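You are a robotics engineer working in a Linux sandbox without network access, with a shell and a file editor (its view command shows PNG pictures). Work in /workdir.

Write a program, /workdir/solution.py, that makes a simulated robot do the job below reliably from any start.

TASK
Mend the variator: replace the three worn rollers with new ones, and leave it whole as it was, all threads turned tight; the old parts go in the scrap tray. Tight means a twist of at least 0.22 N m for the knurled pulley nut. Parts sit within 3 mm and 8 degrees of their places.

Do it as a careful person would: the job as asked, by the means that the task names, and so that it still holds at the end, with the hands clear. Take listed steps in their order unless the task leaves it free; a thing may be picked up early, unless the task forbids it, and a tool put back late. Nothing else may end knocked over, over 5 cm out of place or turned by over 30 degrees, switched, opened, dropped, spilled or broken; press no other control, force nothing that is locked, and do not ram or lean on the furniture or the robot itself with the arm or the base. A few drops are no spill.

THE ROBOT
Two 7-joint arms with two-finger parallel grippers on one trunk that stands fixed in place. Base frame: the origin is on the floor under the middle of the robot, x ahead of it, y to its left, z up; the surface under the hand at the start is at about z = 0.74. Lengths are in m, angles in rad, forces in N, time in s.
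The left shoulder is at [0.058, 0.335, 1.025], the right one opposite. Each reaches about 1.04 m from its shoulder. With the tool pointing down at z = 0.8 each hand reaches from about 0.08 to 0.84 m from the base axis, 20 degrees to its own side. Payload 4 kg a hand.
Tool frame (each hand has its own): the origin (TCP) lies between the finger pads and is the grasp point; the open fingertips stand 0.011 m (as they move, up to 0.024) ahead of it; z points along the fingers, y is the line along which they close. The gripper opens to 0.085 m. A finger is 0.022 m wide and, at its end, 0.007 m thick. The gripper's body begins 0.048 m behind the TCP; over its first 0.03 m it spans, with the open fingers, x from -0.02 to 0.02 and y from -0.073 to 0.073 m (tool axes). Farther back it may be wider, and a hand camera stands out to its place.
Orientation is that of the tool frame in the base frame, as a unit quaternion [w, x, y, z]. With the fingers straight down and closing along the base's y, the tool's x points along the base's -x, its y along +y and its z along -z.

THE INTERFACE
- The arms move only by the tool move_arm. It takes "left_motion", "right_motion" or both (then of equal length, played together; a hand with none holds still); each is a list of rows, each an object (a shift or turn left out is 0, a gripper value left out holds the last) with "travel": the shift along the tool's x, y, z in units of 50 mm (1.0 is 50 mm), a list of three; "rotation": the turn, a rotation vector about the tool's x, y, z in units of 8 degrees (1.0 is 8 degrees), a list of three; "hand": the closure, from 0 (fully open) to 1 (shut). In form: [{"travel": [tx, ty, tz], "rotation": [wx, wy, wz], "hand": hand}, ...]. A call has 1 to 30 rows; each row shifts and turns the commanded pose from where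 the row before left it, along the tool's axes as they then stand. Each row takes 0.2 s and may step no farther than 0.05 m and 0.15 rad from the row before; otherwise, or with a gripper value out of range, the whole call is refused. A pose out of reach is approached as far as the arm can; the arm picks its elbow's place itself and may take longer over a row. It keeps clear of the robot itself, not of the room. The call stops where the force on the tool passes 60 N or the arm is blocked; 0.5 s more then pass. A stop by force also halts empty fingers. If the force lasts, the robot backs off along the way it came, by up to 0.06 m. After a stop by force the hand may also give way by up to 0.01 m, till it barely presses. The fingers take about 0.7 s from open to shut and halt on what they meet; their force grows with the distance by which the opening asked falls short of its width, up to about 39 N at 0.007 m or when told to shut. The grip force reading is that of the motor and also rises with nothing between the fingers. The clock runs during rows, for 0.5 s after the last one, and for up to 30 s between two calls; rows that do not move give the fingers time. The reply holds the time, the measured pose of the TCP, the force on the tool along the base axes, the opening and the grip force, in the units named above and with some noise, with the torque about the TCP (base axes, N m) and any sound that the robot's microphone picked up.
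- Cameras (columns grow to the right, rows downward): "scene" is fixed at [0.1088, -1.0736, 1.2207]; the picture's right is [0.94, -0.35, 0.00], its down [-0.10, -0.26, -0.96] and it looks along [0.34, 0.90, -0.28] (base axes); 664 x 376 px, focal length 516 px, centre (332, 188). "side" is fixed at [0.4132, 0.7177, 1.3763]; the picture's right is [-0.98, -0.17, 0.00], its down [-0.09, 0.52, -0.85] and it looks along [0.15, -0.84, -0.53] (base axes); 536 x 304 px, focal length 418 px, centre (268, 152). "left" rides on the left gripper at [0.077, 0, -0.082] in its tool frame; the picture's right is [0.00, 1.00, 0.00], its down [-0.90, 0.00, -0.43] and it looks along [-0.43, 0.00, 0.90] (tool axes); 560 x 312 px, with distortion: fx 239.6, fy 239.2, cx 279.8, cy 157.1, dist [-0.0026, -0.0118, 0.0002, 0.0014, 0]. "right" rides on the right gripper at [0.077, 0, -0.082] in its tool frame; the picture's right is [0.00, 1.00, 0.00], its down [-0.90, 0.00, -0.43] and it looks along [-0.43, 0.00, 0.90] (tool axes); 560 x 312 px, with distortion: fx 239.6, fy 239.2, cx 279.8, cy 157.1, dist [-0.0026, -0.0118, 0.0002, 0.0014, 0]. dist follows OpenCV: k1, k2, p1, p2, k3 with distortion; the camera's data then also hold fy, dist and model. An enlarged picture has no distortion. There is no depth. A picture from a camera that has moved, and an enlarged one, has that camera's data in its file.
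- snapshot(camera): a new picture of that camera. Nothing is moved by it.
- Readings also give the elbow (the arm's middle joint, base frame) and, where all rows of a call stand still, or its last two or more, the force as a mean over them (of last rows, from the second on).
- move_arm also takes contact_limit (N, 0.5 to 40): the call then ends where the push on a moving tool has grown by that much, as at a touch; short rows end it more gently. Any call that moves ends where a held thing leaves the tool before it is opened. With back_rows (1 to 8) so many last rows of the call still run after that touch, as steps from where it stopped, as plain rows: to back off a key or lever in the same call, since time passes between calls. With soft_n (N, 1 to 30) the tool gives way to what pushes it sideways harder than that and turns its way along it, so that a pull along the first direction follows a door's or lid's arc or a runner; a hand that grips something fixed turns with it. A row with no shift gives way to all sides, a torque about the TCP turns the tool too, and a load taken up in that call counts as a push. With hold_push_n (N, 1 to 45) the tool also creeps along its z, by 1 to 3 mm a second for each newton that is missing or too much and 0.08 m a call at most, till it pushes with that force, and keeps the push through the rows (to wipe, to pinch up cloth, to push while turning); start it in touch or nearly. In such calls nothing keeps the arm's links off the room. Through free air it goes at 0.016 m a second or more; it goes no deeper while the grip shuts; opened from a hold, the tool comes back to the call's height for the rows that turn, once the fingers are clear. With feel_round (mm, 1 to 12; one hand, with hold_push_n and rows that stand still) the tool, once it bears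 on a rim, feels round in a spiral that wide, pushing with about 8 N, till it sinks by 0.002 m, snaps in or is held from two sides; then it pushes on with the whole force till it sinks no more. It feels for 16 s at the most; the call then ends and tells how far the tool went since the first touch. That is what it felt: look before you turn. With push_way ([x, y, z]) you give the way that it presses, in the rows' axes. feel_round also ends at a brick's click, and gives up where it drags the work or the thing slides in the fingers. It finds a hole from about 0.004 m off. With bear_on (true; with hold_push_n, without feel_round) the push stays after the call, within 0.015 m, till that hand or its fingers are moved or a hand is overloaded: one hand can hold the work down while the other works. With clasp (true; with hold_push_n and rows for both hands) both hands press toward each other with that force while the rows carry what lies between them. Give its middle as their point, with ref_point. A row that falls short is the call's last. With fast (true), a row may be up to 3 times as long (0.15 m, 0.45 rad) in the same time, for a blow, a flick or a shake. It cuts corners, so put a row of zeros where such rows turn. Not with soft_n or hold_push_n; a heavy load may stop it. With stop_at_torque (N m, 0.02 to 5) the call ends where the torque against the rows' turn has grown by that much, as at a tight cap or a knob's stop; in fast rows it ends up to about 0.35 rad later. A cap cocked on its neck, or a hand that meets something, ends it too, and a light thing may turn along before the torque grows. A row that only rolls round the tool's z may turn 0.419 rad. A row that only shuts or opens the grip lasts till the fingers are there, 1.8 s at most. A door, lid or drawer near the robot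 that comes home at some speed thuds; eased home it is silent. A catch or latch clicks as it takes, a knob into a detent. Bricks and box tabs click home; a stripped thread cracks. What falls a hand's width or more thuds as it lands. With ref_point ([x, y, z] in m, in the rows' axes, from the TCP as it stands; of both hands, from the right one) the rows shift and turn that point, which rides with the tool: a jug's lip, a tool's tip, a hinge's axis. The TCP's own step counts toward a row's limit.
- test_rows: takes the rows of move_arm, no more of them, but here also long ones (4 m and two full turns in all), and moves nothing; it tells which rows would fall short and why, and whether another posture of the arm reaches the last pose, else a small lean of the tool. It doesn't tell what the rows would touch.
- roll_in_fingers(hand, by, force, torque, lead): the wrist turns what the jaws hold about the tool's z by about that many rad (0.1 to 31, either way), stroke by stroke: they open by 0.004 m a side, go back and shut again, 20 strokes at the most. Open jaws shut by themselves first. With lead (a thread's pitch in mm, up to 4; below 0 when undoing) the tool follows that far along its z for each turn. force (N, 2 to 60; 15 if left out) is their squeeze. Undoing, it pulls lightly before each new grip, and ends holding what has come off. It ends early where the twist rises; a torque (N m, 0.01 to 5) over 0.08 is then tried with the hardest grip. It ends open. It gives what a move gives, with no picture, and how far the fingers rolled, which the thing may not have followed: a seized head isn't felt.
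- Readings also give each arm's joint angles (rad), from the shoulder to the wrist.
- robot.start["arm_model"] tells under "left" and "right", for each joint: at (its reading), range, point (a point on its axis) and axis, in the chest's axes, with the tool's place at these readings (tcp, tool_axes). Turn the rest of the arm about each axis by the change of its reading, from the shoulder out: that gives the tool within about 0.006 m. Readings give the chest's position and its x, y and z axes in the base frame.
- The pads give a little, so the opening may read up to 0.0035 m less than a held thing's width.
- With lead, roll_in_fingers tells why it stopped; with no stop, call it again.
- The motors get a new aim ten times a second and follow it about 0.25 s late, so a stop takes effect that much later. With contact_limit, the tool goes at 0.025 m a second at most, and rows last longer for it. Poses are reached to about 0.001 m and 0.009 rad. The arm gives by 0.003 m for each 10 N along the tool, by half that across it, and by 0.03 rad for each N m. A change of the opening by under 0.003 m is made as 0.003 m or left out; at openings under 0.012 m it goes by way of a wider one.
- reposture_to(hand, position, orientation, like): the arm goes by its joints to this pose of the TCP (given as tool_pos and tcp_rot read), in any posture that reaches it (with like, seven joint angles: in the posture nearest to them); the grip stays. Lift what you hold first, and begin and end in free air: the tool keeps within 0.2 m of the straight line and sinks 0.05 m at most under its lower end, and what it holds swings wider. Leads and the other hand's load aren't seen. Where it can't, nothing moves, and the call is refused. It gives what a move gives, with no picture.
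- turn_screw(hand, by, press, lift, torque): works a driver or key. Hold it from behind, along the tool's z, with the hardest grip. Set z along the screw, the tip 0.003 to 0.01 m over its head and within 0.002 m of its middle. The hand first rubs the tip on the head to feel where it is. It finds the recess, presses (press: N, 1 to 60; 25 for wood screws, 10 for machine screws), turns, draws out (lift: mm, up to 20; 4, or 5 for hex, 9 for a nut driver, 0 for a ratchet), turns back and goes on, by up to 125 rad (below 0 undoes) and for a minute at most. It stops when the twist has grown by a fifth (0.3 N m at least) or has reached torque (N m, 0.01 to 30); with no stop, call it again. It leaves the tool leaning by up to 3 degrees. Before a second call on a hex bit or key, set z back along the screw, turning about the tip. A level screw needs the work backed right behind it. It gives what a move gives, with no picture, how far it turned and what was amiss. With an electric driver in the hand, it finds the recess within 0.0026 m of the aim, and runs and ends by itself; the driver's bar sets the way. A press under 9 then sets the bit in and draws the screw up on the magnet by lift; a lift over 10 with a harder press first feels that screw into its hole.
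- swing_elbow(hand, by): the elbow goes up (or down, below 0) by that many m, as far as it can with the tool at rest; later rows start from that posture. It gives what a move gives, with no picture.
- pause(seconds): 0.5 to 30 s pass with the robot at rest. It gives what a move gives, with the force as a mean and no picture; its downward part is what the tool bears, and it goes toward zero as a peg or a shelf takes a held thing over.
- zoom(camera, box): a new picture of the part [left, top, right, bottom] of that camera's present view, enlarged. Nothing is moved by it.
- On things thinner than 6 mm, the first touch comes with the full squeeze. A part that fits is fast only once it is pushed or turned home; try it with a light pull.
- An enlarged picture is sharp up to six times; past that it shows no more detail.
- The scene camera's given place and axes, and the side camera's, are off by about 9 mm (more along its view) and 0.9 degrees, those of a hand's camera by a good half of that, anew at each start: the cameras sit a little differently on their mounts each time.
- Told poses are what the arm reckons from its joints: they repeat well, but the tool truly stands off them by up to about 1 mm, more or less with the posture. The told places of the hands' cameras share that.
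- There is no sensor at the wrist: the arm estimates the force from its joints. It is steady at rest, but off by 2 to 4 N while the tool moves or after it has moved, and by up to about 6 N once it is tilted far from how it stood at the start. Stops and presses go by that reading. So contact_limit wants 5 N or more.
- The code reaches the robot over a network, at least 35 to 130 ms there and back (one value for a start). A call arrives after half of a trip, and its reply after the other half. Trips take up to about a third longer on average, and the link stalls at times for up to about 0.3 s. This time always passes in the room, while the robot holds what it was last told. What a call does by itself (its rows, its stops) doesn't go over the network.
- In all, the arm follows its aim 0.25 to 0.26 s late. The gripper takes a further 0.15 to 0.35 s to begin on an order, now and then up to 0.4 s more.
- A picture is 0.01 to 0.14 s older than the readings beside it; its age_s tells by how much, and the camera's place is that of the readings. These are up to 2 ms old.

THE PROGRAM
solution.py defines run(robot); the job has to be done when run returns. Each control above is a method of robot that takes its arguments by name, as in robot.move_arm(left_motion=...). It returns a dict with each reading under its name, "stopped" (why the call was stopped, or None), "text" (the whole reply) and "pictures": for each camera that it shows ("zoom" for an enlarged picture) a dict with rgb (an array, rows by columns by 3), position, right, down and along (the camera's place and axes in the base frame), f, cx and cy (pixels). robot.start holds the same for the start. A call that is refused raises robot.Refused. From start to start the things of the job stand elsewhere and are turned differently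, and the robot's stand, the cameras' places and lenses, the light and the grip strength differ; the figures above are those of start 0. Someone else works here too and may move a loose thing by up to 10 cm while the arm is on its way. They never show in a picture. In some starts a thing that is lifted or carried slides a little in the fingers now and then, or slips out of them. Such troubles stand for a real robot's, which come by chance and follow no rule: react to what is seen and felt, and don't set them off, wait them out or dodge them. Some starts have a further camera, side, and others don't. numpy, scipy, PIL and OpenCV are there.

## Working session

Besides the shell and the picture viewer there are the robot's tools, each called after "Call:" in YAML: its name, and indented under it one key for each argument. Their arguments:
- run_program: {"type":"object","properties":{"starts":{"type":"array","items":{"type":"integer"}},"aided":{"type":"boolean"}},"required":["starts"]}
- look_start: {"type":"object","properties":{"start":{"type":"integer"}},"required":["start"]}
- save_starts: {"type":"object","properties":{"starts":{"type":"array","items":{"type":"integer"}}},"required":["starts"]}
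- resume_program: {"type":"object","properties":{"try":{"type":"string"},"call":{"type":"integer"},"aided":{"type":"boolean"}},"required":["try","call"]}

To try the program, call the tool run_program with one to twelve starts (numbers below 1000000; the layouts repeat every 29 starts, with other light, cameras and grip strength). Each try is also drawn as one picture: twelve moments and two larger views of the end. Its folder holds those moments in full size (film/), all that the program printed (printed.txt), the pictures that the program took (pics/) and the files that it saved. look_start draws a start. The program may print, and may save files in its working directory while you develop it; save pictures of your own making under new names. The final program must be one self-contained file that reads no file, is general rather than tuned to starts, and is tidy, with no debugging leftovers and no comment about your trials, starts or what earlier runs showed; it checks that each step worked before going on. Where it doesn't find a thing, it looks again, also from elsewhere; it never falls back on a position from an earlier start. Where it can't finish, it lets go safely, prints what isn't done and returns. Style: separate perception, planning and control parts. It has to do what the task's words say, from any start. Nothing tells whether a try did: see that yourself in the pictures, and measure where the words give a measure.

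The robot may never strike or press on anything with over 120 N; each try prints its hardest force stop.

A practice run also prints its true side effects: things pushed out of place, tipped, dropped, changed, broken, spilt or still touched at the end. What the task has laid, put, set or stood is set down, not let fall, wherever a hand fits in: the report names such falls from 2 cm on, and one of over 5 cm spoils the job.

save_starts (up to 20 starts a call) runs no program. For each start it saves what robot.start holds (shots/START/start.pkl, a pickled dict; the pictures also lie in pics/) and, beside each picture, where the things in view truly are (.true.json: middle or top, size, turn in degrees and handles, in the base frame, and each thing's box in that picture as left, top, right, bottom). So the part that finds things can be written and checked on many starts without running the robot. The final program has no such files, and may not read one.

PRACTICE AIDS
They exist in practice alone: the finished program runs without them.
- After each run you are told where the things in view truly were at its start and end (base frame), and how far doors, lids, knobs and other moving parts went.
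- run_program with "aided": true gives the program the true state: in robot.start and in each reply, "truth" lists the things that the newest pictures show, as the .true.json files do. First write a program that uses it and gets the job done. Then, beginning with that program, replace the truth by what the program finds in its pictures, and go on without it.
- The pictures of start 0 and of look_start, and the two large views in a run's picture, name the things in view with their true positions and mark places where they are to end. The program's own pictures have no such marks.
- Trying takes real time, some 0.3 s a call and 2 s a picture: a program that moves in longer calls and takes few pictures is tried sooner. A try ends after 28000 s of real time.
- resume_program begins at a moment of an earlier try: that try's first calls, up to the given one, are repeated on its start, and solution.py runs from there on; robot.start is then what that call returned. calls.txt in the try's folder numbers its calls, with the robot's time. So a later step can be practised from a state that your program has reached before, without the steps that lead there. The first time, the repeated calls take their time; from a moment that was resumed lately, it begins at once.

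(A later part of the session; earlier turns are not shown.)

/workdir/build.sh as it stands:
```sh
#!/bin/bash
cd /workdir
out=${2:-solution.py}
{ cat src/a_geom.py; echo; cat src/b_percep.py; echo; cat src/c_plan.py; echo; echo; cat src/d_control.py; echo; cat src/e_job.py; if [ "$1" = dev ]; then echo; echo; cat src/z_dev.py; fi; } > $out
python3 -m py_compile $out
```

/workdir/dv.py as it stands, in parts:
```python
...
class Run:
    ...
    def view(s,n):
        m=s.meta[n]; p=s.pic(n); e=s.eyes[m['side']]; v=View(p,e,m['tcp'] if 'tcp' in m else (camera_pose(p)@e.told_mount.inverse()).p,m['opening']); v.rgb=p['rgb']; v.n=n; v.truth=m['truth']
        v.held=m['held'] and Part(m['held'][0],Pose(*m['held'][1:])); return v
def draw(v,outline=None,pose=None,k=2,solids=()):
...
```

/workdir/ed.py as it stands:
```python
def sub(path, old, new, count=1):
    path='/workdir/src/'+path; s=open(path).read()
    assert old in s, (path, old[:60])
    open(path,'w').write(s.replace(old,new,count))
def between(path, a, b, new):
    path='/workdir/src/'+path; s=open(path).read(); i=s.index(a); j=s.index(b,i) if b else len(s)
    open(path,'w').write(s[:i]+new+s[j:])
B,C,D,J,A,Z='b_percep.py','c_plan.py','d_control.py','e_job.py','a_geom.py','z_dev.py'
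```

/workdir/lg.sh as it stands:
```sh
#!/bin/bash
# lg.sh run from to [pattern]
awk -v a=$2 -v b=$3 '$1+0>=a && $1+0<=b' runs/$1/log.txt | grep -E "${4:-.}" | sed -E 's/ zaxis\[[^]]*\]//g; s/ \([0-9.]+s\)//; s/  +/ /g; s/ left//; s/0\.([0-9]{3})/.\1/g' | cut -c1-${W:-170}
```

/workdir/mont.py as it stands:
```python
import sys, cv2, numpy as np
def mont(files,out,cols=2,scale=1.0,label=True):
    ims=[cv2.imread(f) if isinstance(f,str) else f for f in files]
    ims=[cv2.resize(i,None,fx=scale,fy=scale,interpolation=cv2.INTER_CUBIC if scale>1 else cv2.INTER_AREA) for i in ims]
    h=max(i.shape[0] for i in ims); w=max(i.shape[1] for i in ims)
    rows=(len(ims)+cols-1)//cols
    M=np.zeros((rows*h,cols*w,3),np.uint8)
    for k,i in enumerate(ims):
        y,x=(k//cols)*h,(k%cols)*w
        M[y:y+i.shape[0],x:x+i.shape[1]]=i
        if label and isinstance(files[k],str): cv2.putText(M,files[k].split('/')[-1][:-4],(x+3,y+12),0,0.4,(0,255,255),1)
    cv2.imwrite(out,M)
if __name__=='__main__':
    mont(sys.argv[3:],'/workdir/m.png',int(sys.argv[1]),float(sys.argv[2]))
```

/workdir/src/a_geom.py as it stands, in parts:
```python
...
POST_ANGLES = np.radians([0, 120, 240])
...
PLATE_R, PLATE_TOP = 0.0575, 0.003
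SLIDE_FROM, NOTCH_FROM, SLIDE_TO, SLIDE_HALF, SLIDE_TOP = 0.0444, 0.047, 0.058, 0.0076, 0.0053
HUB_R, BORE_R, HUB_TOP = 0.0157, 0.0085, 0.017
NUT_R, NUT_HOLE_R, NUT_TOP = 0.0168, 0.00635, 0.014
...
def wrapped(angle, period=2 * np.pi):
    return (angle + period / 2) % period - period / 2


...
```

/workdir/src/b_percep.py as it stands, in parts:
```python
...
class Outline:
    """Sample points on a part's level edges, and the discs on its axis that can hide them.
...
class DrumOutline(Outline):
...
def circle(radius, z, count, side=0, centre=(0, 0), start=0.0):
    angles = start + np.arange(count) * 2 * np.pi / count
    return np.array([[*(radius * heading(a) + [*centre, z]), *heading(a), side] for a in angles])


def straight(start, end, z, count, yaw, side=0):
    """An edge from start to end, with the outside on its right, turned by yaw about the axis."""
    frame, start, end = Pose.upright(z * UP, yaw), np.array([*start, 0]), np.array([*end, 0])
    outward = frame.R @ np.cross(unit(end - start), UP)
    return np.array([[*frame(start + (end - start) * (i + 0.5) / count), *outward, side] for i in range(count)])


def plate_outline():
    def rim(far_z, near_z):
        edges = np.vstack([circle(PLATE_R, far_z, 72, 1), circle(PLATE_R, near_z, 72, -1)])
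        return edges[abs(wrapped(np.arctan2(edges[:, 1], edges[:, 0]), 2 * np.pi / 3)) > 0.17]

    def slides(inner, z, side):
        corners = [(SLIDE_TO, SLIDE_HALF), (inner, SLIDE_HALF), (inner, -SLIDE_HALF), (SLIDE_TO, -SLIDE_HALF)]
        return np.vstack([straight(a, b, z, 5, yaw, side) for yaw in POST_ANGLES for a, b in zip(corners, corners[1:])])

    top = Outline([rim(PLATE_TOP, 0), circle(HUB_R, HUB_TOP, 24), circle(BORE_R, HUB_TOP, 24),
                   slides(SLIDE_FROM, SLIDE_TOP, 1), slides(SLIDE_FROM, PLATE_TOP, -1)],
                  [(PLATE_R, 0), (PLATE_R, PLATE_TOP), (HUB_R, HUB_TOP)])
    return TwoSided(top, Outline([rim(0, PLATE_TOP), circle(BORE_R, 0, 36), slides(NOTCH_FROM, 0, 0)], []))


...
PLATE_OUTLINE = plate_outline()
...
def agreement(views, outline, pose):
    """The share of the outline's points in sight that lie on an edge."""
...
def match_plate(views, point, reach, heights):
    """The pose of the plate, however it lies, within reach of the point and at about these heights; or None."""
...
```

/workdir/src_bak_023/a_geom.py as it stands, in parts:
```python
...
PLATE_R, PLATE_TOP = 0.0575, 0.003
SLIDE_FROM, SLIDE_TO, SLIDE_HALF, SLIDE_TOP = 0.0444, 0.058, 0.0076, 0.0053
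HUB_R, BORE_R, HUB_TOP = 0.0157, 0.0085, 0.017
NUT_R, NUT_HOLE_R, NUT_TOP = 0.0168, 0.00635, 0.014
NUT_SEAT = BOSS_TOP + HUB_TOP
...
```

```bash
cd /workdir && time timeout 570 python3 mp.py all > mp.out; head -1 mp.out; grep -E "MISS|GHOST" mp.out | cut -c1-200; grep -E "t1[2-8][0-9] " mp.out | cut -c1-170
```

```text
209 cases 84 none
022_start22 [93] r0.05 true [0.61, 0.06, 0.83] t0 off 0.613 err 635.2 tilt 57 ag 0.62 0.9s GHOST [0.0417 0.3433 0.7622]
023_start0 [111] r0.05 true [0.697, 0.215, 0.748] t180 off 1.031 err 1034.2 tilt 18 ag 0.67 0.8s GHOST [ 0.3739 -0.7701  0.7495]
023_start5 [84, 86] r0.085 true [0.587, 0.191, 0.793] t57 off 0.084 NONE MISS
023_start5 [95, 97] r0.085 true [0.587, 0.191, 0.793] t57 off 0.084 NONE MISS
023_start5 [109, 111] r0.085 true [0.587, 0.191, 0.793] t57 off 0.084 NONE MISS
025_start72 [268, 270] r0.085 true [0.628, 0.163, 0.82] t49 off 0.061 NONE MISS
027_start27 [321] r0.05 true [0.457, 0.103, 0.748] t180 off 0.041 NONE MISS
027_start27 [487] r0.05 true [0.477, 0.109, 0.748] t180 off 0.032 NONE MISS
022_start0 [74] r0.05 true [0.515, 0.023, 0.748] t180 off 0.002 err 1.2 tilt 178 ag 0.86 1.0s
022_start1 [470] r0.05 true [0.444, 0.078, 0.748] t180 off 0.005 err 1.4 tilt 178 ag 0.86 1.0s
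022_start1 [479, 481] r0.025 true [0.444, 0.078, 0.748] t180 off 0.002 err 0.8 tilt 180 ag 0.83 1.5s
022_start1 [483] r0.05 true [0.444, 0.078, 0.748] t180 off 0.002 err 1.1 tilt 179 ag 0.87 1.1s
022_start1 [487, 489] r0.025 true [0.444, 0.078, 0.748] t180 off 0.002 err 0.9 tilt 180 ag 0.84 1.3s
022_start1 [491] r0.05 true [0.444, 0.078, 0.748] t180 off 0.002 err 2.2 tilt 179 ag 0.90 1.1s
022_start1 [493] r0.05 true [0.444, 0.078, 0.748] t180 off 0.004 err 1.0 tilt 179 ag 0.89 0.9s
022_start1 [495] r0.05 true [0.444, 0.078, 0.748] t180 off 0.012 err 8.7 tilt 179 ag 0.92 1.0s
022_start1 [497] r0.05 true [0.444, 0.078, 0.748] t180 off 0.522 NONE
022_start27 [113] r0.05 true [0.694, 0.317, 0.748] t180 off 0.006 err 1.1 tilt 179 ag 0.83 0.9s
023_start0 [86, 88] r0.085 true [0.697, 0.215, 0.748] t180 off 0.159 NONE
023_start0 [93, 95] r0.025 true [0.697, 0.215, 0.748] t180 off 0.158 NONE
023_start0 [97, 99] r0.085 true [0.697, 0.215, 0.748] t180 off 0.159 NONE
023_start0 [103, 105] r0.025 true [0.697, 0.215, 0.748] t180 off 0.158 NONE
023_start0 [107, 109] r0.085 true [0.697, 0.215, 0.748] t180 off 0.159 NONE
023_start0 [111] r0.05 true [0.697, 0.215, 0.748] t180 off 0.002 err 1.4 tilt 180 ag 0.73 1.1s
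023_start0 [111] r0.05 true [0.697, 0.215, 0.748] t180 off 1.031 err 1034.2 tilt 18 ag 0.67 0.8s GHOST [ 0.3739 -0.7701  0.7495]
026_start23 [84, 86] r0.085 true [0.532, 0.026, 0.753] t161 off 0.144 NONE
026_start23 [88] r0.05 true [0.532, 0.026, 0.753] t161 off 0.005 err 4.9 tilt 162 ag 0.92 0.9s
026_start23 [245, 243] r0.025 true [0.532, 0.027, 0.753] t161 off 0.002 err 1.6 tilt 161 ag 0.84 1.2s
026_start23 [251, 249] r0.025 true [0.532, 0.027, 0.753] t161 off 0.002 err 1.5 tilt 161 ag 0.84 1.3s
026_start23 [255, 257] r0.025 true [0.532, 0.027, 0.753] t161 off 0.001 err 1.1 tilt 161 ag 0.82 1.2s
026_start23 [264, 262] r0.025 true [0.532, 0.027, 0.753] t161 off 0.002 err 1.5 tilt 161 ag 0.83 1.2s
026_start23 [270, 268] r0.025 true [0.532, 0.027, 0.753] t161 off 0.002 err 1.5 tilt 161 ag 0.85 1.3s
026_start23 [274, 276] r0.025 true [0.532, 0.027, 0.753] t161 off 0.002 err 1.3 tilt 161 ag 0.82 1.2s
026_start23 [283, 281] r0.025 true [0.532, 0.027, 0.753] t161 off 0.002 err 1.4 tilt 161 ag 0.82 1.2s
026_start23 [289, 287] r0.025 true [0.532, 0.027, 0.753] t161 off 0.002 err 1.4 tilt 161 ag 0.84 1.2s
026_start27 [339, 341] r0.085 true [0.629, 0.04, 0.754] t161 off 0.123 NONE
026_start27 [343] r0.05 true [0.629, 0.04, 0.754] t161 off 0.010 err 2.3 tilt 162 ag 0.81 0.9s
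026_start27 [352, 354] r0.025 true [0.629, 0.04, 0.754] t161 off 0.002 err 1.2 tilt 161 ag 0.78 1.2s
026_start27 [360, 358] r0.025 true [0.629, 0.04, 0.754] t161 off 0.004 err 1.3 tilt 161 ag 0.77 1.3s
026_start27 [364, 366] r0.025 true [0.629, 0.04, 0.754] t161 off 0.004 err 1.2 tilt 161 ag 0.77 1.3s
026_start27 [373, 371] r0.025 true [0.629, 0.04, 0.754] t161 off 0.004 err 1.1 tilt 161 ag 0.78 1.3s
026_start27 [377, 379] r0.025 true [0.629, 0.04, 0.754] t161 off 0.004 err 1.1 tilt 161 ag 0.78 1.2s
026_start27 [385, 383] r0.025 true [0.629, 0.04, 0.754] t161 off 0.004 err 1.5 tilt 161 ag 0.79 1.3s
026_start27 [392, 390] r0.025 true [0.629, 0.04, 0.754] t161 off 0.004 err 1.2 tilt 161 ag 0.78 1.3s
026_start27 [396, 398] r0.025 true [0.629, 0.04, 0.754] t161 off 0.004 err 1.2 tilt 161 ag 0.79 1.3s
026_start74 [255, 257] r0.085 true [0.612, -0.048, 0.753] t163 off 0.165 NONE
026_start74 [259] r0.05 true [0.612, -0.048, 0.753] t163 off 0.017 err 5.6 tilt 161 ag 0.76 0.9s
026_start74 [280, 278] r0.025 true [0.612, -0.048, 0.753] t163 off 0.001 err 1.9 tilt 162 ag 0.80 1.3s
026_start74 [284, 286] r0.025 true [0.612, -0.048, 0.753] t163 off 0.004 err 1.9 tilt 162 ag 0.80 1.1s
026_start74 [292, 290] r0.025 true [0.612, -0.048, 0.753] t163 off 0.004 err 1.9 tilt 163 ag 0.80 1.2s
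026_start74 [297, 299] r0.025 true [0.612, -0.048, 0.753] t163 off 0.004 err 1.7 tilt 162 ag 0.80 1.2s
026_start74 [305, 303] r0.025 true [0.612, -0.048, 0.753] t163 off 0.004 err 1.8 tilt 162 ag 0.80 1.1s
026_start74 [309, 311] r0.025 true [0.612, -0.048, 0.753] t163 off 0.004 err 1.7 tilt 162 ag 0.78 1.1s
026_start74 [318, 316] r0.025 true [0.612, -0.048, 0.753] t163 off 0.004 err 1.9 tilt 163 ag 0.82 1.1s
026_start74 [322, 324] r0.025 true [0.612, -0.048, 0.753] t163 off 0.004 err 1.9 tilt 163 ag 0.80 1.2s
026_start76 [87, 89] r0.085 true [0.611, 0.239, 0.748] t180 off 0.177 NONE
026_start76 [91] r0.05 true [0.611, 0.239, 0.748] t180 off 0.005 err 3.1 tilt 179 ag 0.91 1.1s
026_start76 [284, 286] r0.025 true [0.611, 0.239, 0.748] t180 off 0.002 err 0.6 tilt 180 ag 0.82 1.3s
027_start1 [230, 232] r0.085 true [0.432, 0.098, 0.748] t180 off 0.178 NONE
027_start1 [234] r0.05 true [0.432, 0.098, 0.748] t180 off 0.036 err 9.4 tilt 178 ag 1.00 0.9s
027_start1 [241, 239] r0.025 true [0.432, 0.098, 0.748] t180 off 0.010 err 0.8 tilt 180 ag 0.85 1.5s
027_start27 [238, 240] r0.085 true [0.477, 0.116, 0.748] t180 off 0.188 NONE
027_start27 [242] r0.05 true [0.477, 0.116, 0.748] t180 off 0.006 err 2.4 tilt 179 ag 0.84 1.1s
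027_start27 [247, 249] r0.025 true [0.477, 0.116, 0.748] t180 off 0.002 err 0.6 tilt 180 ag 0.82 1.3s
027_start27 [276, 274] r0.025 true [0.438, 0.093, 0.748] t180 off 0.134 NONE
027_start27 [280, 282] r0.085 true [0.438, 0.093, 0.748] t180 off 0.231 NONE
027_start27 [284] r0.05 true [0.438, 0.093, 0.748] t180 off 0.002 err 1.3 tilt 179 ag 0.89 1.2s
027_start27 [290, 288] r0.025 true [0.438, 0.093, 0.748] t180 off 0.001 err 1.0 tilt 180 ag 0.83 1.3s
027_start27 [315, 313] r0.025 true [0.457, 0.103, 0.748] t180 off 0.217 NONE
027_start27 [317, 319] r0.085 true [0.457, 0.103, 0.748] t180 off 0.210 NONE
027_start27 [321] r0.05 true [0.457, 0.103, 0.748] t180 off 0.041 NONE MISS
027_start27 [325] r0.05 true [0.457, 0.103, 0.748] t180 off 0.014 err 4.7 tilt 179 ag 0.90 1.0s
027_start27 [331, 329] r0.025 true [0.457, 0.103, 0.748] t180 off 0.004 err 0.6 tilt 180 ag 0.84 1.3s
027_start27 [366, 364] r0.025 true [0.443, 0.09, 0.748] t180 off 0.164 NONE
027_start27 [369, 371] r0.085 true [0.443, 0.09, 0.748] t180 off 0.227 NONE
027_start27 [373] r0.05 true [0.443, 0.09, 0.748] t180 off 0.004 err 0.9 tilt 179 ag 0.88 1.0s
027_start27 [379, 377] r0.025 true [0.443, 0.09, 0.748] t180 off 0.000 err 0.5 tilt 180 ag 0.85 1.3s
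027_start27 [404, 402] r0.025 true [0.454, 0.096, 0.748] t180 off 0.185 NONE
027_start27 [408, 410] r0.085 true [0.454, 0.096, 0.748] t180 off 0.215 NONE
027_start27 [412] r0.05 true [0.454, 0.096, 0.748] t180 off 0.020 err 14.9 tilt 178 ag 0.91 0.9s
027_start27 [416, 418] r0.025 true [0.454, 0.096, 0.748] t180 off 0.004 err 0.5 tilt 180 ag 0.83 1.3s
027_start27 [439, 441] r0.025 true [0.467, 0.102, 0.748] t180 off 0.174 NONE
027_start27 [443, 445] r0.085 true [0.467, 0.102, 0.748] t180 off 0.201 NONE
027_start27 [447] r0.05 true [0.467, 0.102, 0.748] t180 off 0.005 err 0.5 tilt 179 ag 0.85 1.0s
027_start27 [453, 451] r0.025 true [0.467, 0.102, 0.748] t180 off 0.000 err 0.7 tilt 180 ag 0.85 1.4s
027_start27 [476, 478] r0.025 true [0.477, 0.109, 0.748] t180 off 0.181 NONE
027_start27 [483, 485] r0.085 true [0.477, 0.109, 0.748] t180 off 0.189 NONE
027_start27 [487] r0.05 true [0.477, 0.109, 0.748] t180 off 0.032 NONE MISS
027_start27 [487] r0.05 true [0.477, 0.109, 0.748] t180 off 0.274 NONE
027_start27 [489] r0.05 true [0.477, 0.109, 0.748] t180 off 0.009 err 1.6 tilt 179 ag 0.88 1.1s
027_start27 [493, 495] r0.025 true [0.477, 0.109, 0.748] t180 off 0.002 err 0.8 tilt 180 ag 0.85 1.3s
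027_start27 [516, 514] r0.025 true [0.495, 0.119, 0.748] t180 off 0.177 NONE
027_start27 [518, 520] r0.085 true [0.495, 0.119, 0.748] t180 off 0.169 NONE
027_start27 [522] r0.05 true [0.495, 0.119, 0.748] t180 off 0.014 err 4.9 tilt 179 ag 0.81 0.9s
027_start27 [526, 528] r0.025 true [0.495, 0.119, 0.748] t180 off 0.003 err 0.8 tilt 180 ag 0.85 1.3s
027_start27 [549, 547] r0.025 true [0.507, 0.127, 0.748] t180 off 0.187 NONE
real	2m3.518s
user	3m59.965s
sys	0m1.389s
```

```bash
cd /workdir && cat > v_.py <<'EOF'
from dv import *
r=Run('027_start27'); vs=[r.view(247),r.view(249)]
p=match_plate(vs,np.array([.4767,.118,.7559]),0.025,np.linspace(-.024,.024,5))
print(p.p,np.degrees(p.yaw))
mont([draw(v,PLATE_OUTLINE,p,3)[:,400:1300] for v in vs],'m.png',2)
import itertools
def und(h,f,to):
    rim=np.vstack([circle(PLATE_R,0,72,1),circle(PLATE_R,PLATE_TOP,72,-1)]); rim=rim[abs(wrapped(np.arctan2(rim[:,1],rim[:,0]),2*np.pi/3))>.17]
    c=[(to,h),(f,h),(f,-h),(to,-h)]
    return Outline([straight(a,b,0,5,y,0) for y in POST_ANGLES for a,b in zip(c,c[1:])],[])
for h in (.0066,.0069,.0072,.0076): print(h,[round(agreement(vs,und(h,f,.056),p),2) for f in (.046,.0465,.047,.0475,.048,.0485)])
EOF
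python3 v_.py
```

```text
[0.477  0.1163 0.757 ] -160.0300668391587
0.0066 [np.float64(0.07), np.float64(0.08), np.float64(0.14), np.float64(0.18), np.float64(0.11), np.float64(0.34)]
0.0069 [np.float64(0.04), np.float64(0.08), np.float64(0.09), np.float64(0.13), np.float64(0.07), np.float64(0.29)]
0.0072 [np.float64(0.28), np.float64(0.31), np.float64(0.36), np.float64(0.42), np.float64(0.36), np.float64(0.57)]
0.0076 [np.float64(0.33), np.float64(0.36), np.float64(0.4), np.float64(0.46), np.float64(0.39), np.float64(0.63)]
```

View /workdir/m.png

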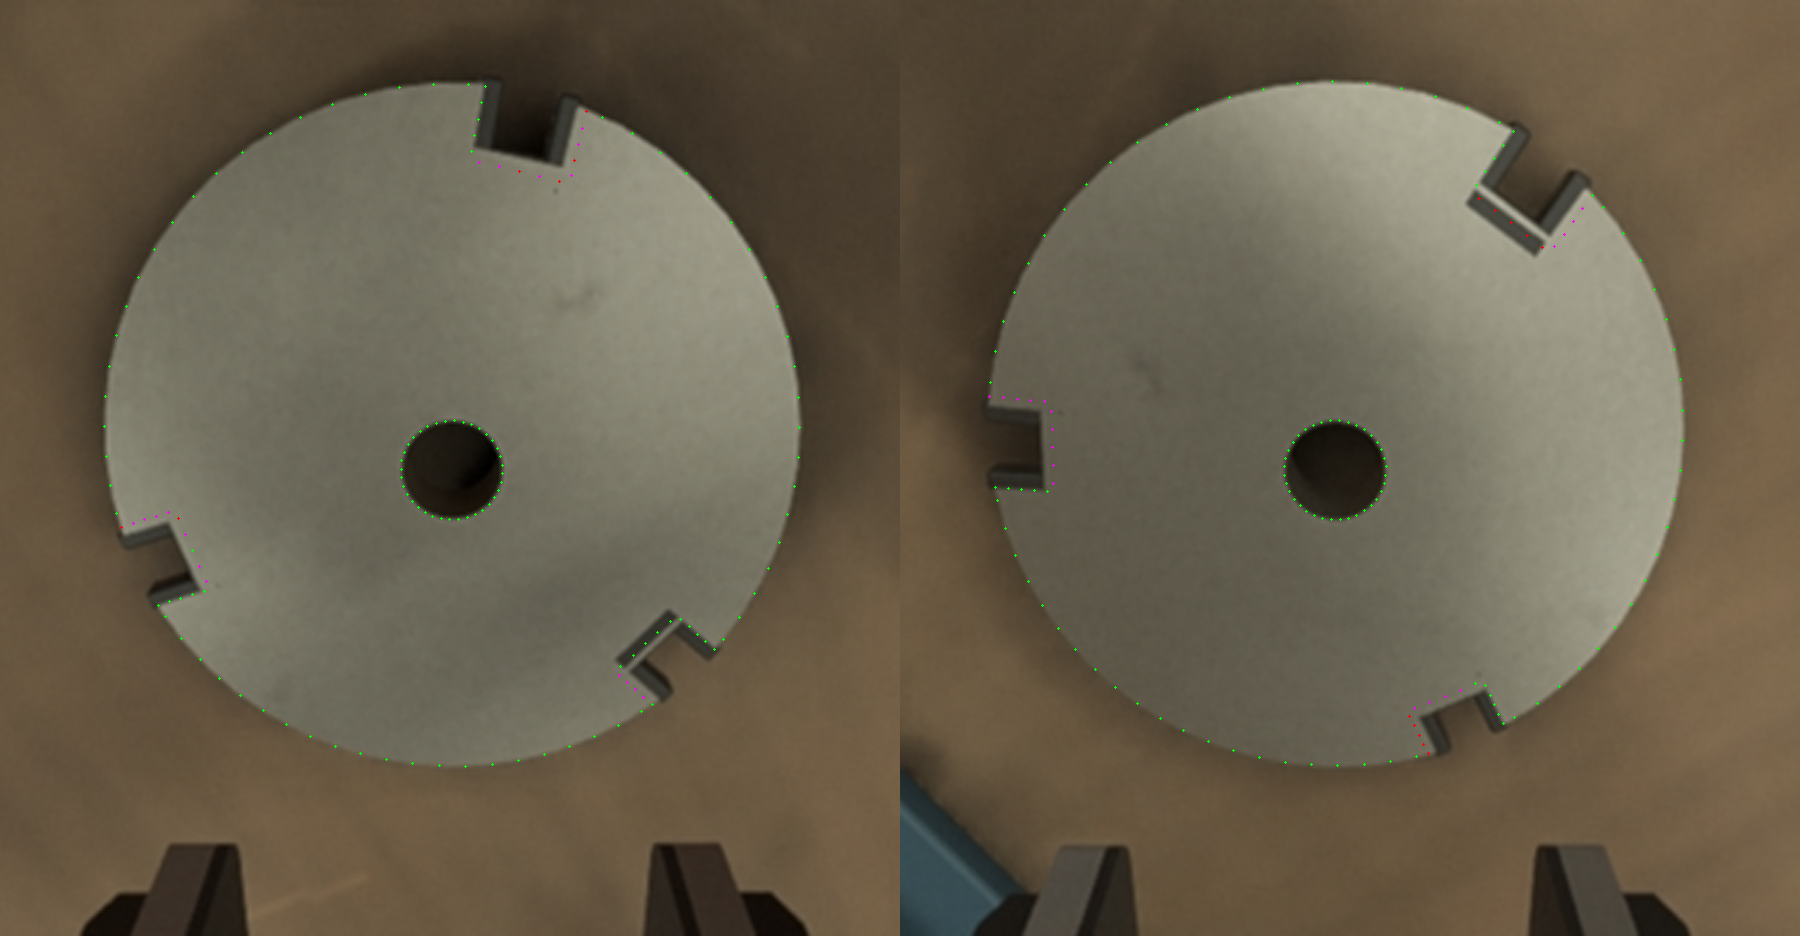

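```bash
cd /workdir && cat > e_.py <<'EOF'
from ed import *
sub(A, "SLIDE_FROM, NOTCH_FROM, SLIDE_TO, SLIDE_HALF, SLIDE_TOP = 0.0444, 0.047, 0.058, 0.0076, 0.0053\n",
       "SLIDE_FROM, SLIDE_TO, SLIDE_HALF, SLIDE_TOP = 0.0444, 0.058, 0.0076, 0.0053\nNOTCH_FROM, NOTCH_HALF = 0.0487, 0.0068\n")
sub(B, '''    def slides(inner, z, side):
        corners = [(SLIDE_TO, SLIDE_HALF), (inner, SLIDE_HALF), (inner, -SLIDE_HALF), (SLIDE_TO, -SLIDE_HALF)]
''', '''    def slides(inner, half, z, side):
        corners = [(SLIDE_TO, half), (inner, half), (inner, -half), (SLIDE_TO, -half)]
''')
sub(B, "slides(SLIDE_FROM, SLIDE_TOP, 1), slides(SLIDE_FROM, PLATE_TOP, -1)]", "slides(SLIDE_FROM, SLIDE_HALF, SLIDE_TOP, 1), slides(SLIDE_FROM, SLIDE_HALF, PLATE_TOP, -1)]")
sub(B, "slides(NOTCH_FROM, 0, 0)]", "slides(NOTCH_FROM, NOTCH_HALF, 0, 0)]")
EOF
python3 e_.py && ./build.sh dev && timeout 570 python3 mp.py all > mp.out; head -1 mp.out; grep -E "MISS|GHOST" mp.out | cut -c1-200; grep -E "t1[2-8][0-9] " mp.out | grep -v NONE | awk '{print $(NF-1)}' | sort | uniq -c | tr '\n' ' '; echo; grep -vE "t1[2-8][0-9] " mp.out | grep -E "tilt 1[0-9][0-9]"
```

```text
209 cases 84 none
022_start22 [93] r0.05 true [0.61, 0.06, 0.83] t0 off 0.613 err 635.2 tilt 57 ag 0.62 1.0s GHOST [0.0417 0.3433 0.7622]
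023_start0 [111] r0.05 true [0.697, 0.215, 0.748] t180 off 1.031 err 1034.2 tilt 18 ag 0.67 0.8s GHOST [ 0.3739 -0.7701  0.7495]
023_start5 [84, 86] r0.085 true [0.587, 0.191, 0.793] t57 off 0.084 NONE MISS
023_start5 [95, 97] r0.085 true [0.587, 0.191, 0.793] t57 off 0.084 NONE MISS
023_start5 [109, 111] r0.085 true [0.587, 0.191, 0.793] t57 off 0.084 NONE MISS
025_start72 [268, 270] r0.085 true [0.628, 0.163, 0.82] t49 off 0.061 NONE MISS
027_start27 [321] r0.05 true [0.457, 0.103, 0.748] t180 off 0.041 NONE MISS
027_start27 [487] r0.05 true [0.477, 0.109, 0.748] t180 off 0.032 NONE MISS
      1 -0.7701       2 0.94       4 0.95       7 0.96       8 0.97       5 0.98       8 0.99      23 1.00 
```

```bash
cd /workdir && cat x5.py >> solution.py && tail -1 solution.py
```

```text
INJECT.update({"seed": 6, "most": 3, "from": 0.025, "near": 0.06, "share": 1, "nut": 0, "plate": 0.9, "new roller": 0, "worn roller": 0})
```

Call:
run_program:
  starts: [27,1,56,30,52,8]
  aided: true

```text
start 27: the program ran to its end; ended at 1090 s after 436 calls; force stops 0; side effects: none; picture: runs/028_start27/film.png
truly, at the start (base frame, m): blue roller middle [0.626, -0.209, 0.751], turned 6.0 degrees; yellow roller middle [0.693, 0.141, 0.801], turned -30.0 degrees; blue roller middle [0.643, 0.062, 0.751], turned 155.0 degrees; blue roller middle [0.408, 0.092, 0.751], turned 86.0 degrees; yellow roller middle [0.627, 0.141, 0.801], turned -150.0 degrees; ramp plate middle [0.661, 0.16, 0.822], turned -90.0 degrees; knurled pulley nut middle [0.66, 0.16, 0.838], turned -90.0 degrees; worn roller middle [0.66, 0.122, 0.801], turned -90.0 degrees; worn roller middle [0.627, 0.179, 0.801], turned 150.0 degrees; scrap tray top [0.698, -0.033, 0.744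], turned -92.0 degrees; roller cradle middle [0.59, -0.06, 0.745], turned -90.0 degrees; scrap tray middle [0.698, -0.033, 0.754], turned -92.0 degrees
truly, at the end (base frame, m): blue roller middle [0.66, 0.122, 0.801], turned 90.0 degrees; yellow roller middle [0.693, 0.141, 0.801], turned -30.0 degrees; blue roller middle [0.628, 0.179, 0.801], turned 150.0 degrees; blue roller middle [0.693, 0.179, 0.801], turned -150.0 degrees; yellow roller middle [0.627, 0.141, 0.801], turned -150.0 degrees; ramp plate middle [0.66, 0.161, 0.822], turned 30.0 degrees; knurled pulley nut middle [0.66, 0.16, 0.838], turned -88.0 degrees; worn roller middle [0.68, -0.061, 0.755], turned 0.0 degrees; worn roller middle [0.7, 0.009, 0.755], turned 68.0 degrees; worn roller middle [0.7, -0.022, 0.755], turned 90.0 degrees; scrap tray top [0.698, -0.033, 0.744], turned -92.0 degrees; roller cradle middle [0.73, 0.38, 0.745], turned -90.0 degrees
579s travel the plate slipped out of the fingers ; 652s take the plate has been moved ; 658s measure the plate is not where it was ; 698s travel the plate slipped out of the fingers ; 749s travel the plate slipped out of the fingers ; 1090s END

start 1: the program ran to its end; ended at 1086 s after 436 calls; force stops 0; side effects: none; picture: runs/028_start1/film.png
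truly, at the start (base frame, m): blue roller middle [0.465, -0.079, 0.751], turned -81.0 degrees; blue roller middle [0.725, 0.151, 0.751], turned -142.0 degrees; yellow roller middle [0.61, 0.148, 0.801], turned 90.0 degrees; blue roller middle [0.522, 0.063, 0.751], turned -66.0 degrees; yellow roller middle [0.577, 0.091, 0.801], turned -150.0 degrees; ramp plate middle [0.611, 0.11, 0.822], turned -90.0 degrees; knurled pulley nut middle [0.61, 0.11, 0.838], turned -90.0 degrees; worn roller middle [0.577, 0.129, 0.801], turned 150.0 degrees; scrap tray top [0.635, -0.139, 0.744], turned -91.0 degrees; roller cradle middle [0.54, -0.11, 0.745], turned -90.0 degrees; roller cradle middle [0.68, 0.33, 0.745], turned -90.0 degrees; scrap tray middle [0.635, -0.139, 0.754], turned -91.0 degrees; roller cradle middle [0.73, -0.11, 0.745], turned -90.0 degrees
truly, at the end (base frame, m): blue roller middle [0.578, 0.129, 0.801], turned -30.0 degrees; blue roller middle [0.611, 0.072, 0.801], turned 90.0 degrees; yellow roller middle [0.61, 0.148, 0.801], turned 90.0 degrees; blue roller middle [0.642, 0.129, 0.801], turned -150.0 degrees; yellow roller middle [0.577, 0.091, 0.801], turned -150.0 degrees; ramp plate middle [0.61, 0.11, 0.822], turned -90.0 degrees; knurled pulley nut middle [0.61, 0.11, 0.838], turned 67.0 degrees; worn roller middle [0.636, -0.153, 0.755], turned -67.0 degrees; worn roller middle [0.62, -0.115, 0.756], turned 0.0 degrees; worn roller middle [0.658, -0.112, 0.755], turned -180.0 degrees; scrap tray top [0.636, -0.139, 0.744], turned -91.0 degrees; roller cradle middle [0.68, 0.33, 0.745], turned -90.0 degrees
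333s travel the plate slipped out of the fingers ; 407s travel the worn roller slipped out of the fingers ; 432s take the worn roller has been moved ; 436s measure the worn roller is not where it was ; 790s travel the plate slipped out of the fingers ; 1086s END

start 56: the program ran to its end; ended at 1043 s after 393 calls; force stops 0; side effects: none; picture: runs/028_start56/film.png
truly, at the start (base frame, m): blue roller middle [0.626, -0.209, 0.751], turned 6.0 degrees; blue roller middle [0.643, 0.062, 0.751], turned 155.0 degrees; yellow roller middle [0.66, 0.198, 0.801], turned 90.0 degrees; blue roller middle [0.408, 0.092, 0.751], turned 86.0 degrees; yellow roller middle [0.627, 0.141, 0.801], turned -150.0 degrees; ramp plate middle [0.661, 0.16, 0.822], turned -90.0 degrees; knurled pulley nut middle [0.66, 0.16, 0.838], turned -90.0 degrees; worn roller middle [0.627, 0.179, 0.801], turned 150.0 degrees; scrap tray top [0.698, -0.033, 0.744], turned -92.0 degrees; roller cradle middle [0.59, -0.06, 0.745], turned -90.0 degrees; scrap tray middle [0.698, -0.033, 0.754], turned -92.0 degrees
truly, at the end (base frame, m): blue roller middle [0.661, 0.122, 0.801], turned 90.0 degrees; yellow roller middle [0.693, 0.141, 0.801], turned -30.0 degrees; blue roller middle [0.627, 0.179, 0.801], turned -30.0 degrees; yellow roller middle [0.66, 0.198, 0.801], turned 90.0 degrees; blue roller middle [0.693, 0.179, 0.801], turned -150.0 degrees; yellow roller middle [0.627, 0.141, 0.801], turned -150.0 degrees; ramp plate middle [0.661, 0.16, 0.822], turned -90.0 degrees; knurled pulley nut middle [0.66, 0.16, 0.838], turned 63.0 degrees; worn roller middle [0.721, -0.036, 0.755], turned -23.0 degrees; worn roller middle [0.701, 0.008, 0.755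], turned -90.0 degrees; worn roller middle [0.68, -0.034, 0.755], turned 158.0 degrees; scrap tray top [0.698, -0.033, 0.744], turned -92.0 degrees; roller cradle middle [0.73, 0.38, 0.745], turned -90.0 degrees
345s travel the plate slipped out of the fingers ; 442s put_down the place for the worn roller is not free ; 655s take the plate has been moved ; 662s measure the plate is not where it was ; 746s travel the plate slipped out of the fingers ; 1043s END

start 30: the program ran to its end; ended at 1086 s after 418 calls; force stops 0; side effects: none; picture: runs/028_start30/film.png
truly, at the start (base frame, m): blue roller middle [0.465, -0.079, 0.751], turned -81.0 degrees; blue roller middle [0.725, 0.151, 0.751], turned -142.0 degrees; yellow roller middle [0.61, 0.148, 0.801], turned 90.0 degrees; blue roller middle [0.522, 0.063, 0.751], turned -66.0 degrees; yellow roller middle [0.577, 0.091, 0.801], turned -150.0 degrees; ramp plate middle [0.61, 0.11, 0.822], turned -90.0 degrees; knurled pulley nut middle [0.61, 0.11, 0.838], turned -90.0 degrees; worn roller middle [0.577, 0.129, 0.801], turned 150.0 degrees; scrap tray top [0.636, -0.138, 0.744], turned -91.0 degrees; roller cradle middle [0.54, -0.11, 0.745], turned -90.0 degrees; scrap tray middle [0.636, -0.138, 0.754], turned -91.0 degrees
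truly, at the end (base frame, m): blue roller middle [0.576, 0.129, 0.801], turned -30.0 degrees; yellow roller middle [0.643, 0.091, 0.801], turned -30.0 degrees; blue roller middle [0.61, 0.072, 0.801], turned 90.0 degrees; yellow roller middle [0.61, 0.148, 0.801], turned 90.0 degrees; blue roller middle [0.643, 0.13, 0.801], turned 30.0 degrees; ramp plate middle [0.61, 0.111, 0.822], turned 30.0 degrees; knurled pulley nut middle [0.61, 0.11, 0.838], turned -130.0 degrees; worn roller middle [0.617, -0.152, 0.755], turned 0.0 degrees; worn roller middle [0.617, -0.111, 0.755], turned 0.0 degrees; worn roller middle [0.658, -0.111, 0.755], turned -180.0 degrees; scrap tray top [0.636, -0.138, 0.744], turned -91.0 degrees; roller cradle middle [0.68, 0.33, 0.745], turned -90.0 degrees
372s travel the plate slipped out of the fingers ; 595s take the new roller has been moved ; 597s measure the new roller is not where it was ; 704s travel the plate slipped out of the fingers ; 792s travel the plate slipped out of the fingers ; 1086s END

start 52: the program ran to its end; ended at 967 s after 352 calls; force stops 0; side effects: none; picture: runs/028_start52/film.png
truly, at the start (base frame, m): blue roller middle [0.763, 0.049, 0.751], turned -88.0 degrees; yellow roller middle [0.693, -0.059, 0.801], turned -30.0 degrees; blue roller middle [0.789, -0.041, 0.751], turned 25.0 degrees; yellow roller middle [0.66, -0.002, 0.801], turned 90.0 degrees; blue roller middle [0.753, -0.134, 0.751], turned 5.0 degrees; yellow roller middle [0.627, -0.059, 0.801], turned -150.0 degrees; ramp plate middle [0.661, -0.04, 0.822], turned -90.0 degrees; knurled pulley nut middle [0.66, -0.04, 0.838], turned -90.0 degrees; worn roller middle [0.66, -0.078, 0.801], turned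 -90.0 degrees; worn roller middle [0.627, -0.021, 0.801], turned 150.0 degrees; scrap tray top [0.511, -0.073, 0.744], turned -64.0 degrees; scrap tray middle [0.511, -0.073, 0.754], turned -64.0 degrees; roller cradle middle [0.59, -0.26, 0.745], turned -90.0 degrees
truly, at the end (base frame, m): blue roller middle [0.66, -0.077, 0.801], turned 90.0 degrees; yellow roller middle [0.693, -0.059, 0.801], turned -30.0 degrees; blue roller middle [0.628, -0.021, 0.801], turned -29.0 degrees; yellow roller middle [0.66, -0.002, 0.801], turned 90.0 degrees; blue roller middle [0.693, -0.021, 0.801], turned 31.0 degrees; yellow roller middle [0.627, -0.059, 0.801], turned -150.0 degrees; ramp plate middle [0.66, -0.04, 0.822], turned -89.0 degrees; knurled pulley nut middle [0.66, -0.04, 0.838], turned 57.0 degrees; worn roller middle [0.483, -0.054, 0.755], turned -67.0 degrees; worn roller middle [0.532, -0.094, 0.755], turned 45.0 degrees; worn roller middle [0.499, -0.08, 0.755], turned 135.0 degrees; scrap tray top [0.498, -0.08, 0.744], turned -58.0 degrees; roller cradle middle [0.59, -0.26, 0.745], turned -90.0 degrees; roller cradle middle [0.78, -0.26, 0.745], turned -90.0 degrees
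324s travel the plate slipped out of the fingers ; 559s take the new roller has been moved ; 564s measure the new roller is not where it was ; 967s END

start 8: the program ran to its end; ended at 1293 s after 500 calls; force stops 0; side effects: none; picture: runs/028_start8/film.png
truly, at the start (base frame, m): blue roller middle [0.439, 0.056, 0.751], turned -110.0 degrees; blue roller middle [0.76, 0.138, 0.751], turned -131.0 degrees; blue roller middle [0.539, 0.01, 0.751], turned -158.0 degrees; yellow roller middle [0.577, 0.091, 0.801], turned -150.0 degrees; ramp plate middle [0.61, 0.11, 0.822], turned -90.0 degrees; knurled pulley nut middle [0.61, 0.11, 0.838], turned -90.0 degrees; worn roller middle [0.61, 0.072, 0.801], turned -90.0 degrees; scrap tray top [0.651, -0.082, 0.744], turned -89.0 degrees; roller cradle middle [0.54, -0.11, 0.745], turned -90.0 degrees; scrap tray middle [0.651, -0.082, 0.754], turned -89.0 degrees; roller cradle middle [0.73, -0.11, 0.745], turned -90.0 degrees
truly, at the end (base frame, m): blue roller middle [0.644, 0.129, 0.801], turned 30.0 degrees; yellow roller middle [0.643, 0.091, 0.801], turned -30.0 degrees; blue roller middle [0.61, 0.073, 0.801], turned 90.0 degrees; blue roller middle [0.578, 0.129, 0.801], turned 150.0 degrees; yellow roller middle [0.577, 0.091, 0.801], turned -150.0 degrees; ramp plate middle [0.61, 0.11, 0.822], turned 151.0 degrees; knurled pulley nut middle [0.61, 0.11, 0.838], turned -96.0 degrees; worn roller middle [0.672, -0.096, 0.756], turned -95.0 degrees; worn roller middle [0.677, -0.041, 0.756], turned -96.0 degrees; worn roller middle [0.674, -0.069, 0.756], turned 85.0 degrees; scrap tray top [0.679, -0.082, 0.744], turned -95.0 degrees; roller cradle middle [0.691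, 0.346, 0.745], turned -88.0 degrees
328s travel the plate slipped out of the fingers ; 611s travel the plate slipped out of the fingers ; 657s travel the plate slipped out of the fingers ; 710s lay_flat the plate slipped out of the fingers ; 997s lay_flat the left arm did not get there (out of reach) ; 1293s END
```

```bash
cd /workdir && W=230 ./lg.sh 028_start8 590 1100 "DROP|scoop_up|grip plate|>>|TROUBLE|locate plate|lay_flat|laying|swing|touch" | head -70; for s in 27 1 56 30 52; do echo == $s; W=200 ./lg.sh 028_start$s 0 2000 "DROP|scoop_up|lay_flat"; done; grep -oE "tray P\([^)]*\)" runs/028_start52/log.txt | uniq | head -20 | tr '\n' ' '
```

```text
 594.5 #245 locate plate:P(.5320,.3920,.7399|y-24.8) [V243, V245] .7399 -> P(.5322,.3925,.7399|y-23.2) TRUE err_mm [0.2 0.5 0.4] yaw -113.0 tilt 0
 601.5 #249 touch P(.5319,.3926,.7684|y0.0) .0030 -> False err_mm [-0.5 0.1 0.5] F[0.0, -3.5, 3.7]
 606.0 #252 >> move_arm ['stopped in row 3 (left hand): the held thing the tool; the commanded pose is now the measured one']
 608.5 #253 DROP plate row 13 variator [0.61 .1102 .7399] [([.531, .393, .748], 0)]
 610.8 #255 !! TROUBLE travel the plate slipped out of the fingers 
 637.1 #272 locate plate:P(.5304,.3929,.7385|y-20.6) [V270, V272] .7399 -> P(.5312,.3929,.7402|y-20.5) TRUE err_mm [ 0.2 -0.1 0.7] yaw -110.0 tilt 0
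 644.0 #276 touch P(.5311,.3930,.7687|y0.1) .0030 -> False err_mm [-0.2 0.2 0.3] F[-1.3, -1.7, 2.6]
 654.1 #280 DROP plate row 14 variator [0.61 .1102 .7399] [([.646, .271, .749], 177)]
 657.2 #282 !! TROUBLE travel the plate slipped out of the fingers 
 679.6 #295 locate plate:P(.6471,.2710,.7572|y168.0) [V293, V295] .7399 -> P(.6461,.2704,.7579|y168.1) TRUE err_mm [ 0.1 -0.6 17.4] yaw 139.0 tilt 177
 679.6 #295 scoop_up plate:P(.6461,.2704,.7579|y168.1) G(P(.6428,.3286,.7774|y3.1) o.030 w.003)
 687.9 #298 swing_over P(.6409,.3655,.8032|y3.1) at P(.6411,.3654,1.0200|y3.1) tw2.84/2.67 o.0300 F[-0.9, -3.2, -0.2]
 694.0 #300 touch P(.6428,.3286,.7774|y3.1) .0030 -> False err_mm [0.2 0.4 0.8] F[-1.0, 1.2, 0.9]
 698.5 #302 lay_flat
 698.5 #302 laying_spot plate:P(-.0012,.0003,.0662|y18.7) P(.6445,.3145,.8126|y3.2) -> [[0.42 .008 .7399], G(P(.3696,-.0211,.7751|y-60.0) o.030 w.003)] 
 706.6 #304 >> reposture_to ['heard: thud', 'stopped (left hand): the held thing the tool; the commanded pose is now the measured one']
 706.6 #304 swing_over P(.3824,-.0137,.8126|y-60.0) at P(.4229,.0619,.9952|y-43.7) tw3.95/3.73 o.0000 F[-2.6, -3.0, 2.7]
 710.5 #306 !! TROUBLE lay_flat the plate slipped out of the fingers 
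 731.4 #319 locate plate:P(.4624,.1580,.7565|y136.9) [V317, V319] .7399 -> P(.4607,.1572,.7571|y136.9) TRUE err_mm [-0.3 -0.8 17.6] yaw 107.0 tilt 180
 731.4 #319 scoop_up plate:P(.4607,.1572,.7571|y136.9) G(P(.4209,.1147,.7757|y136.9) o.030 w.003)
 745.0 #322 swing_over P(.3958,.0877,.8015|y136.9) at P(.3961,.0872,1.0201|y137.2) tw0.94/0.78 o.0300 F[-2.8, -2.6, 1.4]
 751.3 #324 touch P(.4209,.1147,.7757|y136.9) .0030 -> False err_mm [-0.3 0. -0.5] F[-2.9, -1.9, 3.9]
 755.8 #326 lay_flat
 755.8 #326 laying_spot plate:P(.0012,.0001,.0664|y113.7) P(.4313,.1242,.8128|y136.8) -> [[ 0.42 -.008 .7399], G(P(.3696,-.0371,.7751|y-60.0) o.030 w.003)] 
 757.0 #327 >> move_arm ['stopped in row 5 (left hand): the held thing the tool; the commanded pose is now the measured one']
 759.6 #329 !! TROUBLE swing_over the plate slipped out of the fingers 
 784.5 #343 locate plate:P(.4497,.1402,.7564|y132.9) [V341, V343] .7399 -> P(.4501,.1401,.7572|y132.9) TRUE err_mm [ 0.1 0.1 17.7] yaw 103.0 tilt 180
 784.5 #343 scoop_up plate:P(.4501,.1401,.7572|y132.9) G(P(.4074,.1005,.7755|y132.9) o.030 w.003)
 801.2 #346 swing_over P(.3804,.0754,.8013|y132.9) at P(.3801,.0755,1.0204|y132.7) tw0.95/0.78 o.0300 F[-4.3, -3.2, 1.0]
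 807.5 #348 touch P(.4074,.1005,.7755|y132.9) .0030 -> False err_mm [ 0.1 0.7 -0.9] F[-4.8, -2.9, 3.9]
 812.0 #350 lay_flat
 812.0 #350 laying_spot plate:P(-.0005,.0004,.0645|y-37.7) P(.4187,.1113,.8118|y133.3) -> [[ 0.42 -.024 .7399], G(P(.3696,-.0531,.7751|y-60.0) o.030 w.003)] 
 813.4 #351 >> move_arm ['stopped in row 5 (left hand): the held thing the tool; the commanded pose is now the measured one']
 816.0 #353 !! TROUBLE swing_over the plate slipped out of the fingers 
 836.5 #366 locate plate:P(.3911,.0810,.7562|y126.5) [V364, V366] .7399 -> P(.3909,.0808,.7574|y126.4) TRUE err_mm [-0.1 -0.2 17.9] yaw 97.0 tilt 180
 836.5 #366 scoop_up plate:P(.3909,.0808,.7574|y126.4) G(P(.3367,.0595,.7756|y111.4) o.030 w.003)
 852.1 #369 swing_over P(.3024,.0460,.8014|y111.4) at P(.3023,.0462,1.0200|y111.4) tw1.02/0.81 o.0300 F[-3.2, -0.2, 0.7]
 858.2 #371 touch P(.3367,.0595,.7756|y111.4) .0030 -> False err_mm [-0.1 0.3 -0.1] F[-3.5, -4.3, 2.1]
 862.5 #373 lay_flat
 862.5 #373 laying_spot plate:P(.0005,.0010,.0657|y119.5) P(.3499,.0643,.8116|y111.5) -> [[ .404 -.088 .7399], G(P(.3536,-.1171,.7751|y-60.0) o.030 w.003)] 
 873.7 #375 >> reposture_to ['heard: thud', 'stopped (left hand): the held thing the tool; the commanded pose is now the measured one']
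 873.7 #375 swing_over P(.3664,-.1097,.8126|y-60.0) at P(.3671,-.0768,1.0222|y-90.9) tw3.44/3.27 o.0000 F[-1.9, -2.3, -0.7]
 877.8 #377 !! TROUBLE lay_flat the plate slipped out of the fingers 
 897.9 #390 locate plate:P(.5671,-.0680,.7596|y165.6) [V388, V390] .7399 -> P(.5628,-.0683,.7658|y164.9) TRUE err_mm [ 3.8 -0.3 16.3] yaw -102.0 tilt 157
 897.9 #390 scoop_up plate:P(.5628,-.0683,.7658|y164.9) G(P(.5055,-.0834,.8081|y104.9) o.030 w.003)
 910.8 #393 swing_over P(.4699,-.0929,.8340|y104.9) at P(.4699,-.0924,1.0201|y105.2) tw0.51/0.44 o.0300 F[-2.8, -1.4, 1.2]
 916.9 #395 touch P(.5055,-.0834,.8081|y104.9) .0030 -> False err_mm [ 1. 0.7 -0.5] F[-4.1, -3.6, 1.6]
 921.5 #398 !! TROUBLE grip the fingers missed the plate 0.0
 943.1 #411 locate plate:P(.5723,-.0653,.7597|y165.5) [V409, V411] .7399 -> P(.5715,-.0659,.7624|y165.3) TRUE err_mm [ 3.5 -0.9 16.9] yaw -103.0 tilt 160
 943.1 #411 scoop_up plate:P(.5715,-.0659,.7624|y165.3) G(P(.5144,-.0813,.8007|y105.3) o.030 w.003)
 960.2 #414 swing_over P(.4789,-.0910,.8265|y105.3) at P(.4787,-.0915,1.0202|y105.3) tw0.49/0.43 o.0300 F[-3.2, -1.9, 1.7]
 966.1 #416 touch P(.5144,-.0813,.8007|y105.3) .0030 -> False err_mm [-0.2 -0.7 -0.2] F[-4.7, -3.7, -0.3]
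 969.8 #418 lay_flat
 969.8 #418 laying_spot plate:P(.0001,-.0005,.0657|y-25.7) P(.5290,-.0774,.8131|y105.3) -> [[ .388 -.056 .7399], G(P(.3376,-.0851,.7751|y-60.0) o.030 w.003)] 
 985.3 #420 swing_over P(.3504,-.0777,.8126|y-60.0) at P(.3498,-.0780,1.0192|y-60.3) tw3.93/3.77 o.0036 F[-1.9, -1.7, -0.6]
 990.6 #422 touch P(.3504,-.0777,.8096|y-60.0) .0025 -> False err_mm [ 0.2 1.1 -0.4] F[-1.7, -2.8, 2.1]
 996.5 #425 >> move_arm ['left hand out of reach, approached as far as the arm can: row 6 (row 6: the arm would meet the other arm; short by .007 m and 0.0 rad)']
 997.2 #426 >> move_arm ['left hand out of reach, approached as far as the arm can: row 1 (row 1: the arm would meet the other arm; short by .008 m and 0.0 rad)']
 997.2 #426 !! TROUBLE lay_flat the arm did not get there (out of reach) 
1022.0 #439 locate plate:P(.3880,-.0560,.7399|y0.0) [V437, V439] .7399 -> P(.4049,-.0477,.7400|y-1.7) TRUE err_mm [0.9 0.3 0.5] yaw 149.0 tilt 0
1031.5 #444 touch P(.4045,-.0475,.7685|y-45.0) .0030 -> False err_mm [ 0.4 -0.1 -0.8] F[0.1, -1.4, 2.6]
1048.5 #452 touch P(.6099,.1103,.8400|y-44.1) -> False err_mm [ 0.6 -0.3 -2.8] F[-1.3, -0.2, 4.5]
1070.6 #468 touch P(.5965,.2689,.7659|y-0.0) .0030 -> False err_mm [ 0. 0.6 -0.8] F[-0.5, -0.9, 1.8]
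1082.5 #475 touch P(.6091,.1107,.8626|y-22.3) -> False err_mm [-0.1 -0.1 -2.5] F[-1.3, -0.4, 4.5]
== 27
 575.6 #233 DROP plate row 13 variator [.6592 .1595 .7396] [([.556, .129, .779], 34)]
 694.6 #305 DROP plate row 14 variator [.6592 .1595 .7396] [([.527, .144, .748], 0)]
 746.0 #333 DROP plate row 8 variator [.6592 .1595 .7396] [([.547, .143, .777], 32)]
== 1
 328.9 #76 DROP plate row 3 variator [.6097 .1101 .7395] [([.478, .066, .762], 13)]
 742.2 #333 DROP plate row 14 variator [.6097 .1101 .7395] [([.497, .085, .754], 6)]
 787.5 #358 DROP plate row 7 variator [.6097 .1101 .7395] [([0.49, .098, .754], 5)]
== 56
 342.2 #79 DROP plate row 3 variator [0.66 .1598 .7407] [([.549, .149, .778], 33)]
 697.7 #292 DROP plate row 13 variator [0.66 .1598 .7407] [([.558, .086, .757], 9)]
 743.3 #318 DROP plate row 7 variator [0.66 .1598 .7407] [([.543, .118, .756], 8)]
== 30
 368.9 #83 DROP plate row 3 variator [.6099 .1102 0.74 ] [([.491, .053, .764], 16)]
 701.2 #285 DROP plate row 14 variator [.6099 .1102 0.74 ] [([.511, .085, .781], 36)]
 789.5 #339 DROP plate row 14 variator [.6099 .1102 0.74 ] [([.556, .363, .748], 0)]
== 52
 320.7 #72 DROP plate row 3 variator [ 0.66 -.0397 .7401] [([0.56, .007, .778], 33)]
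tray P(0.5115,-0.0737,0.7401|y117.5) tray P(0.5134,-0.0735,0.7401|y118.3) tray P(0.5001,-0.0802,0.7401|y121.8) tray P(0.4994,-0.0812,0.7401|y122.0) tray P(0.4985,-0.0801,0.7401|y122.7) tray P(0.4979,-0.0780,0.7401|y122.3) tray P(0.4978,-0.0781,0.7401|y122.2) tray P(0.4981,-0.0779,0.7401|y122.2) 
```

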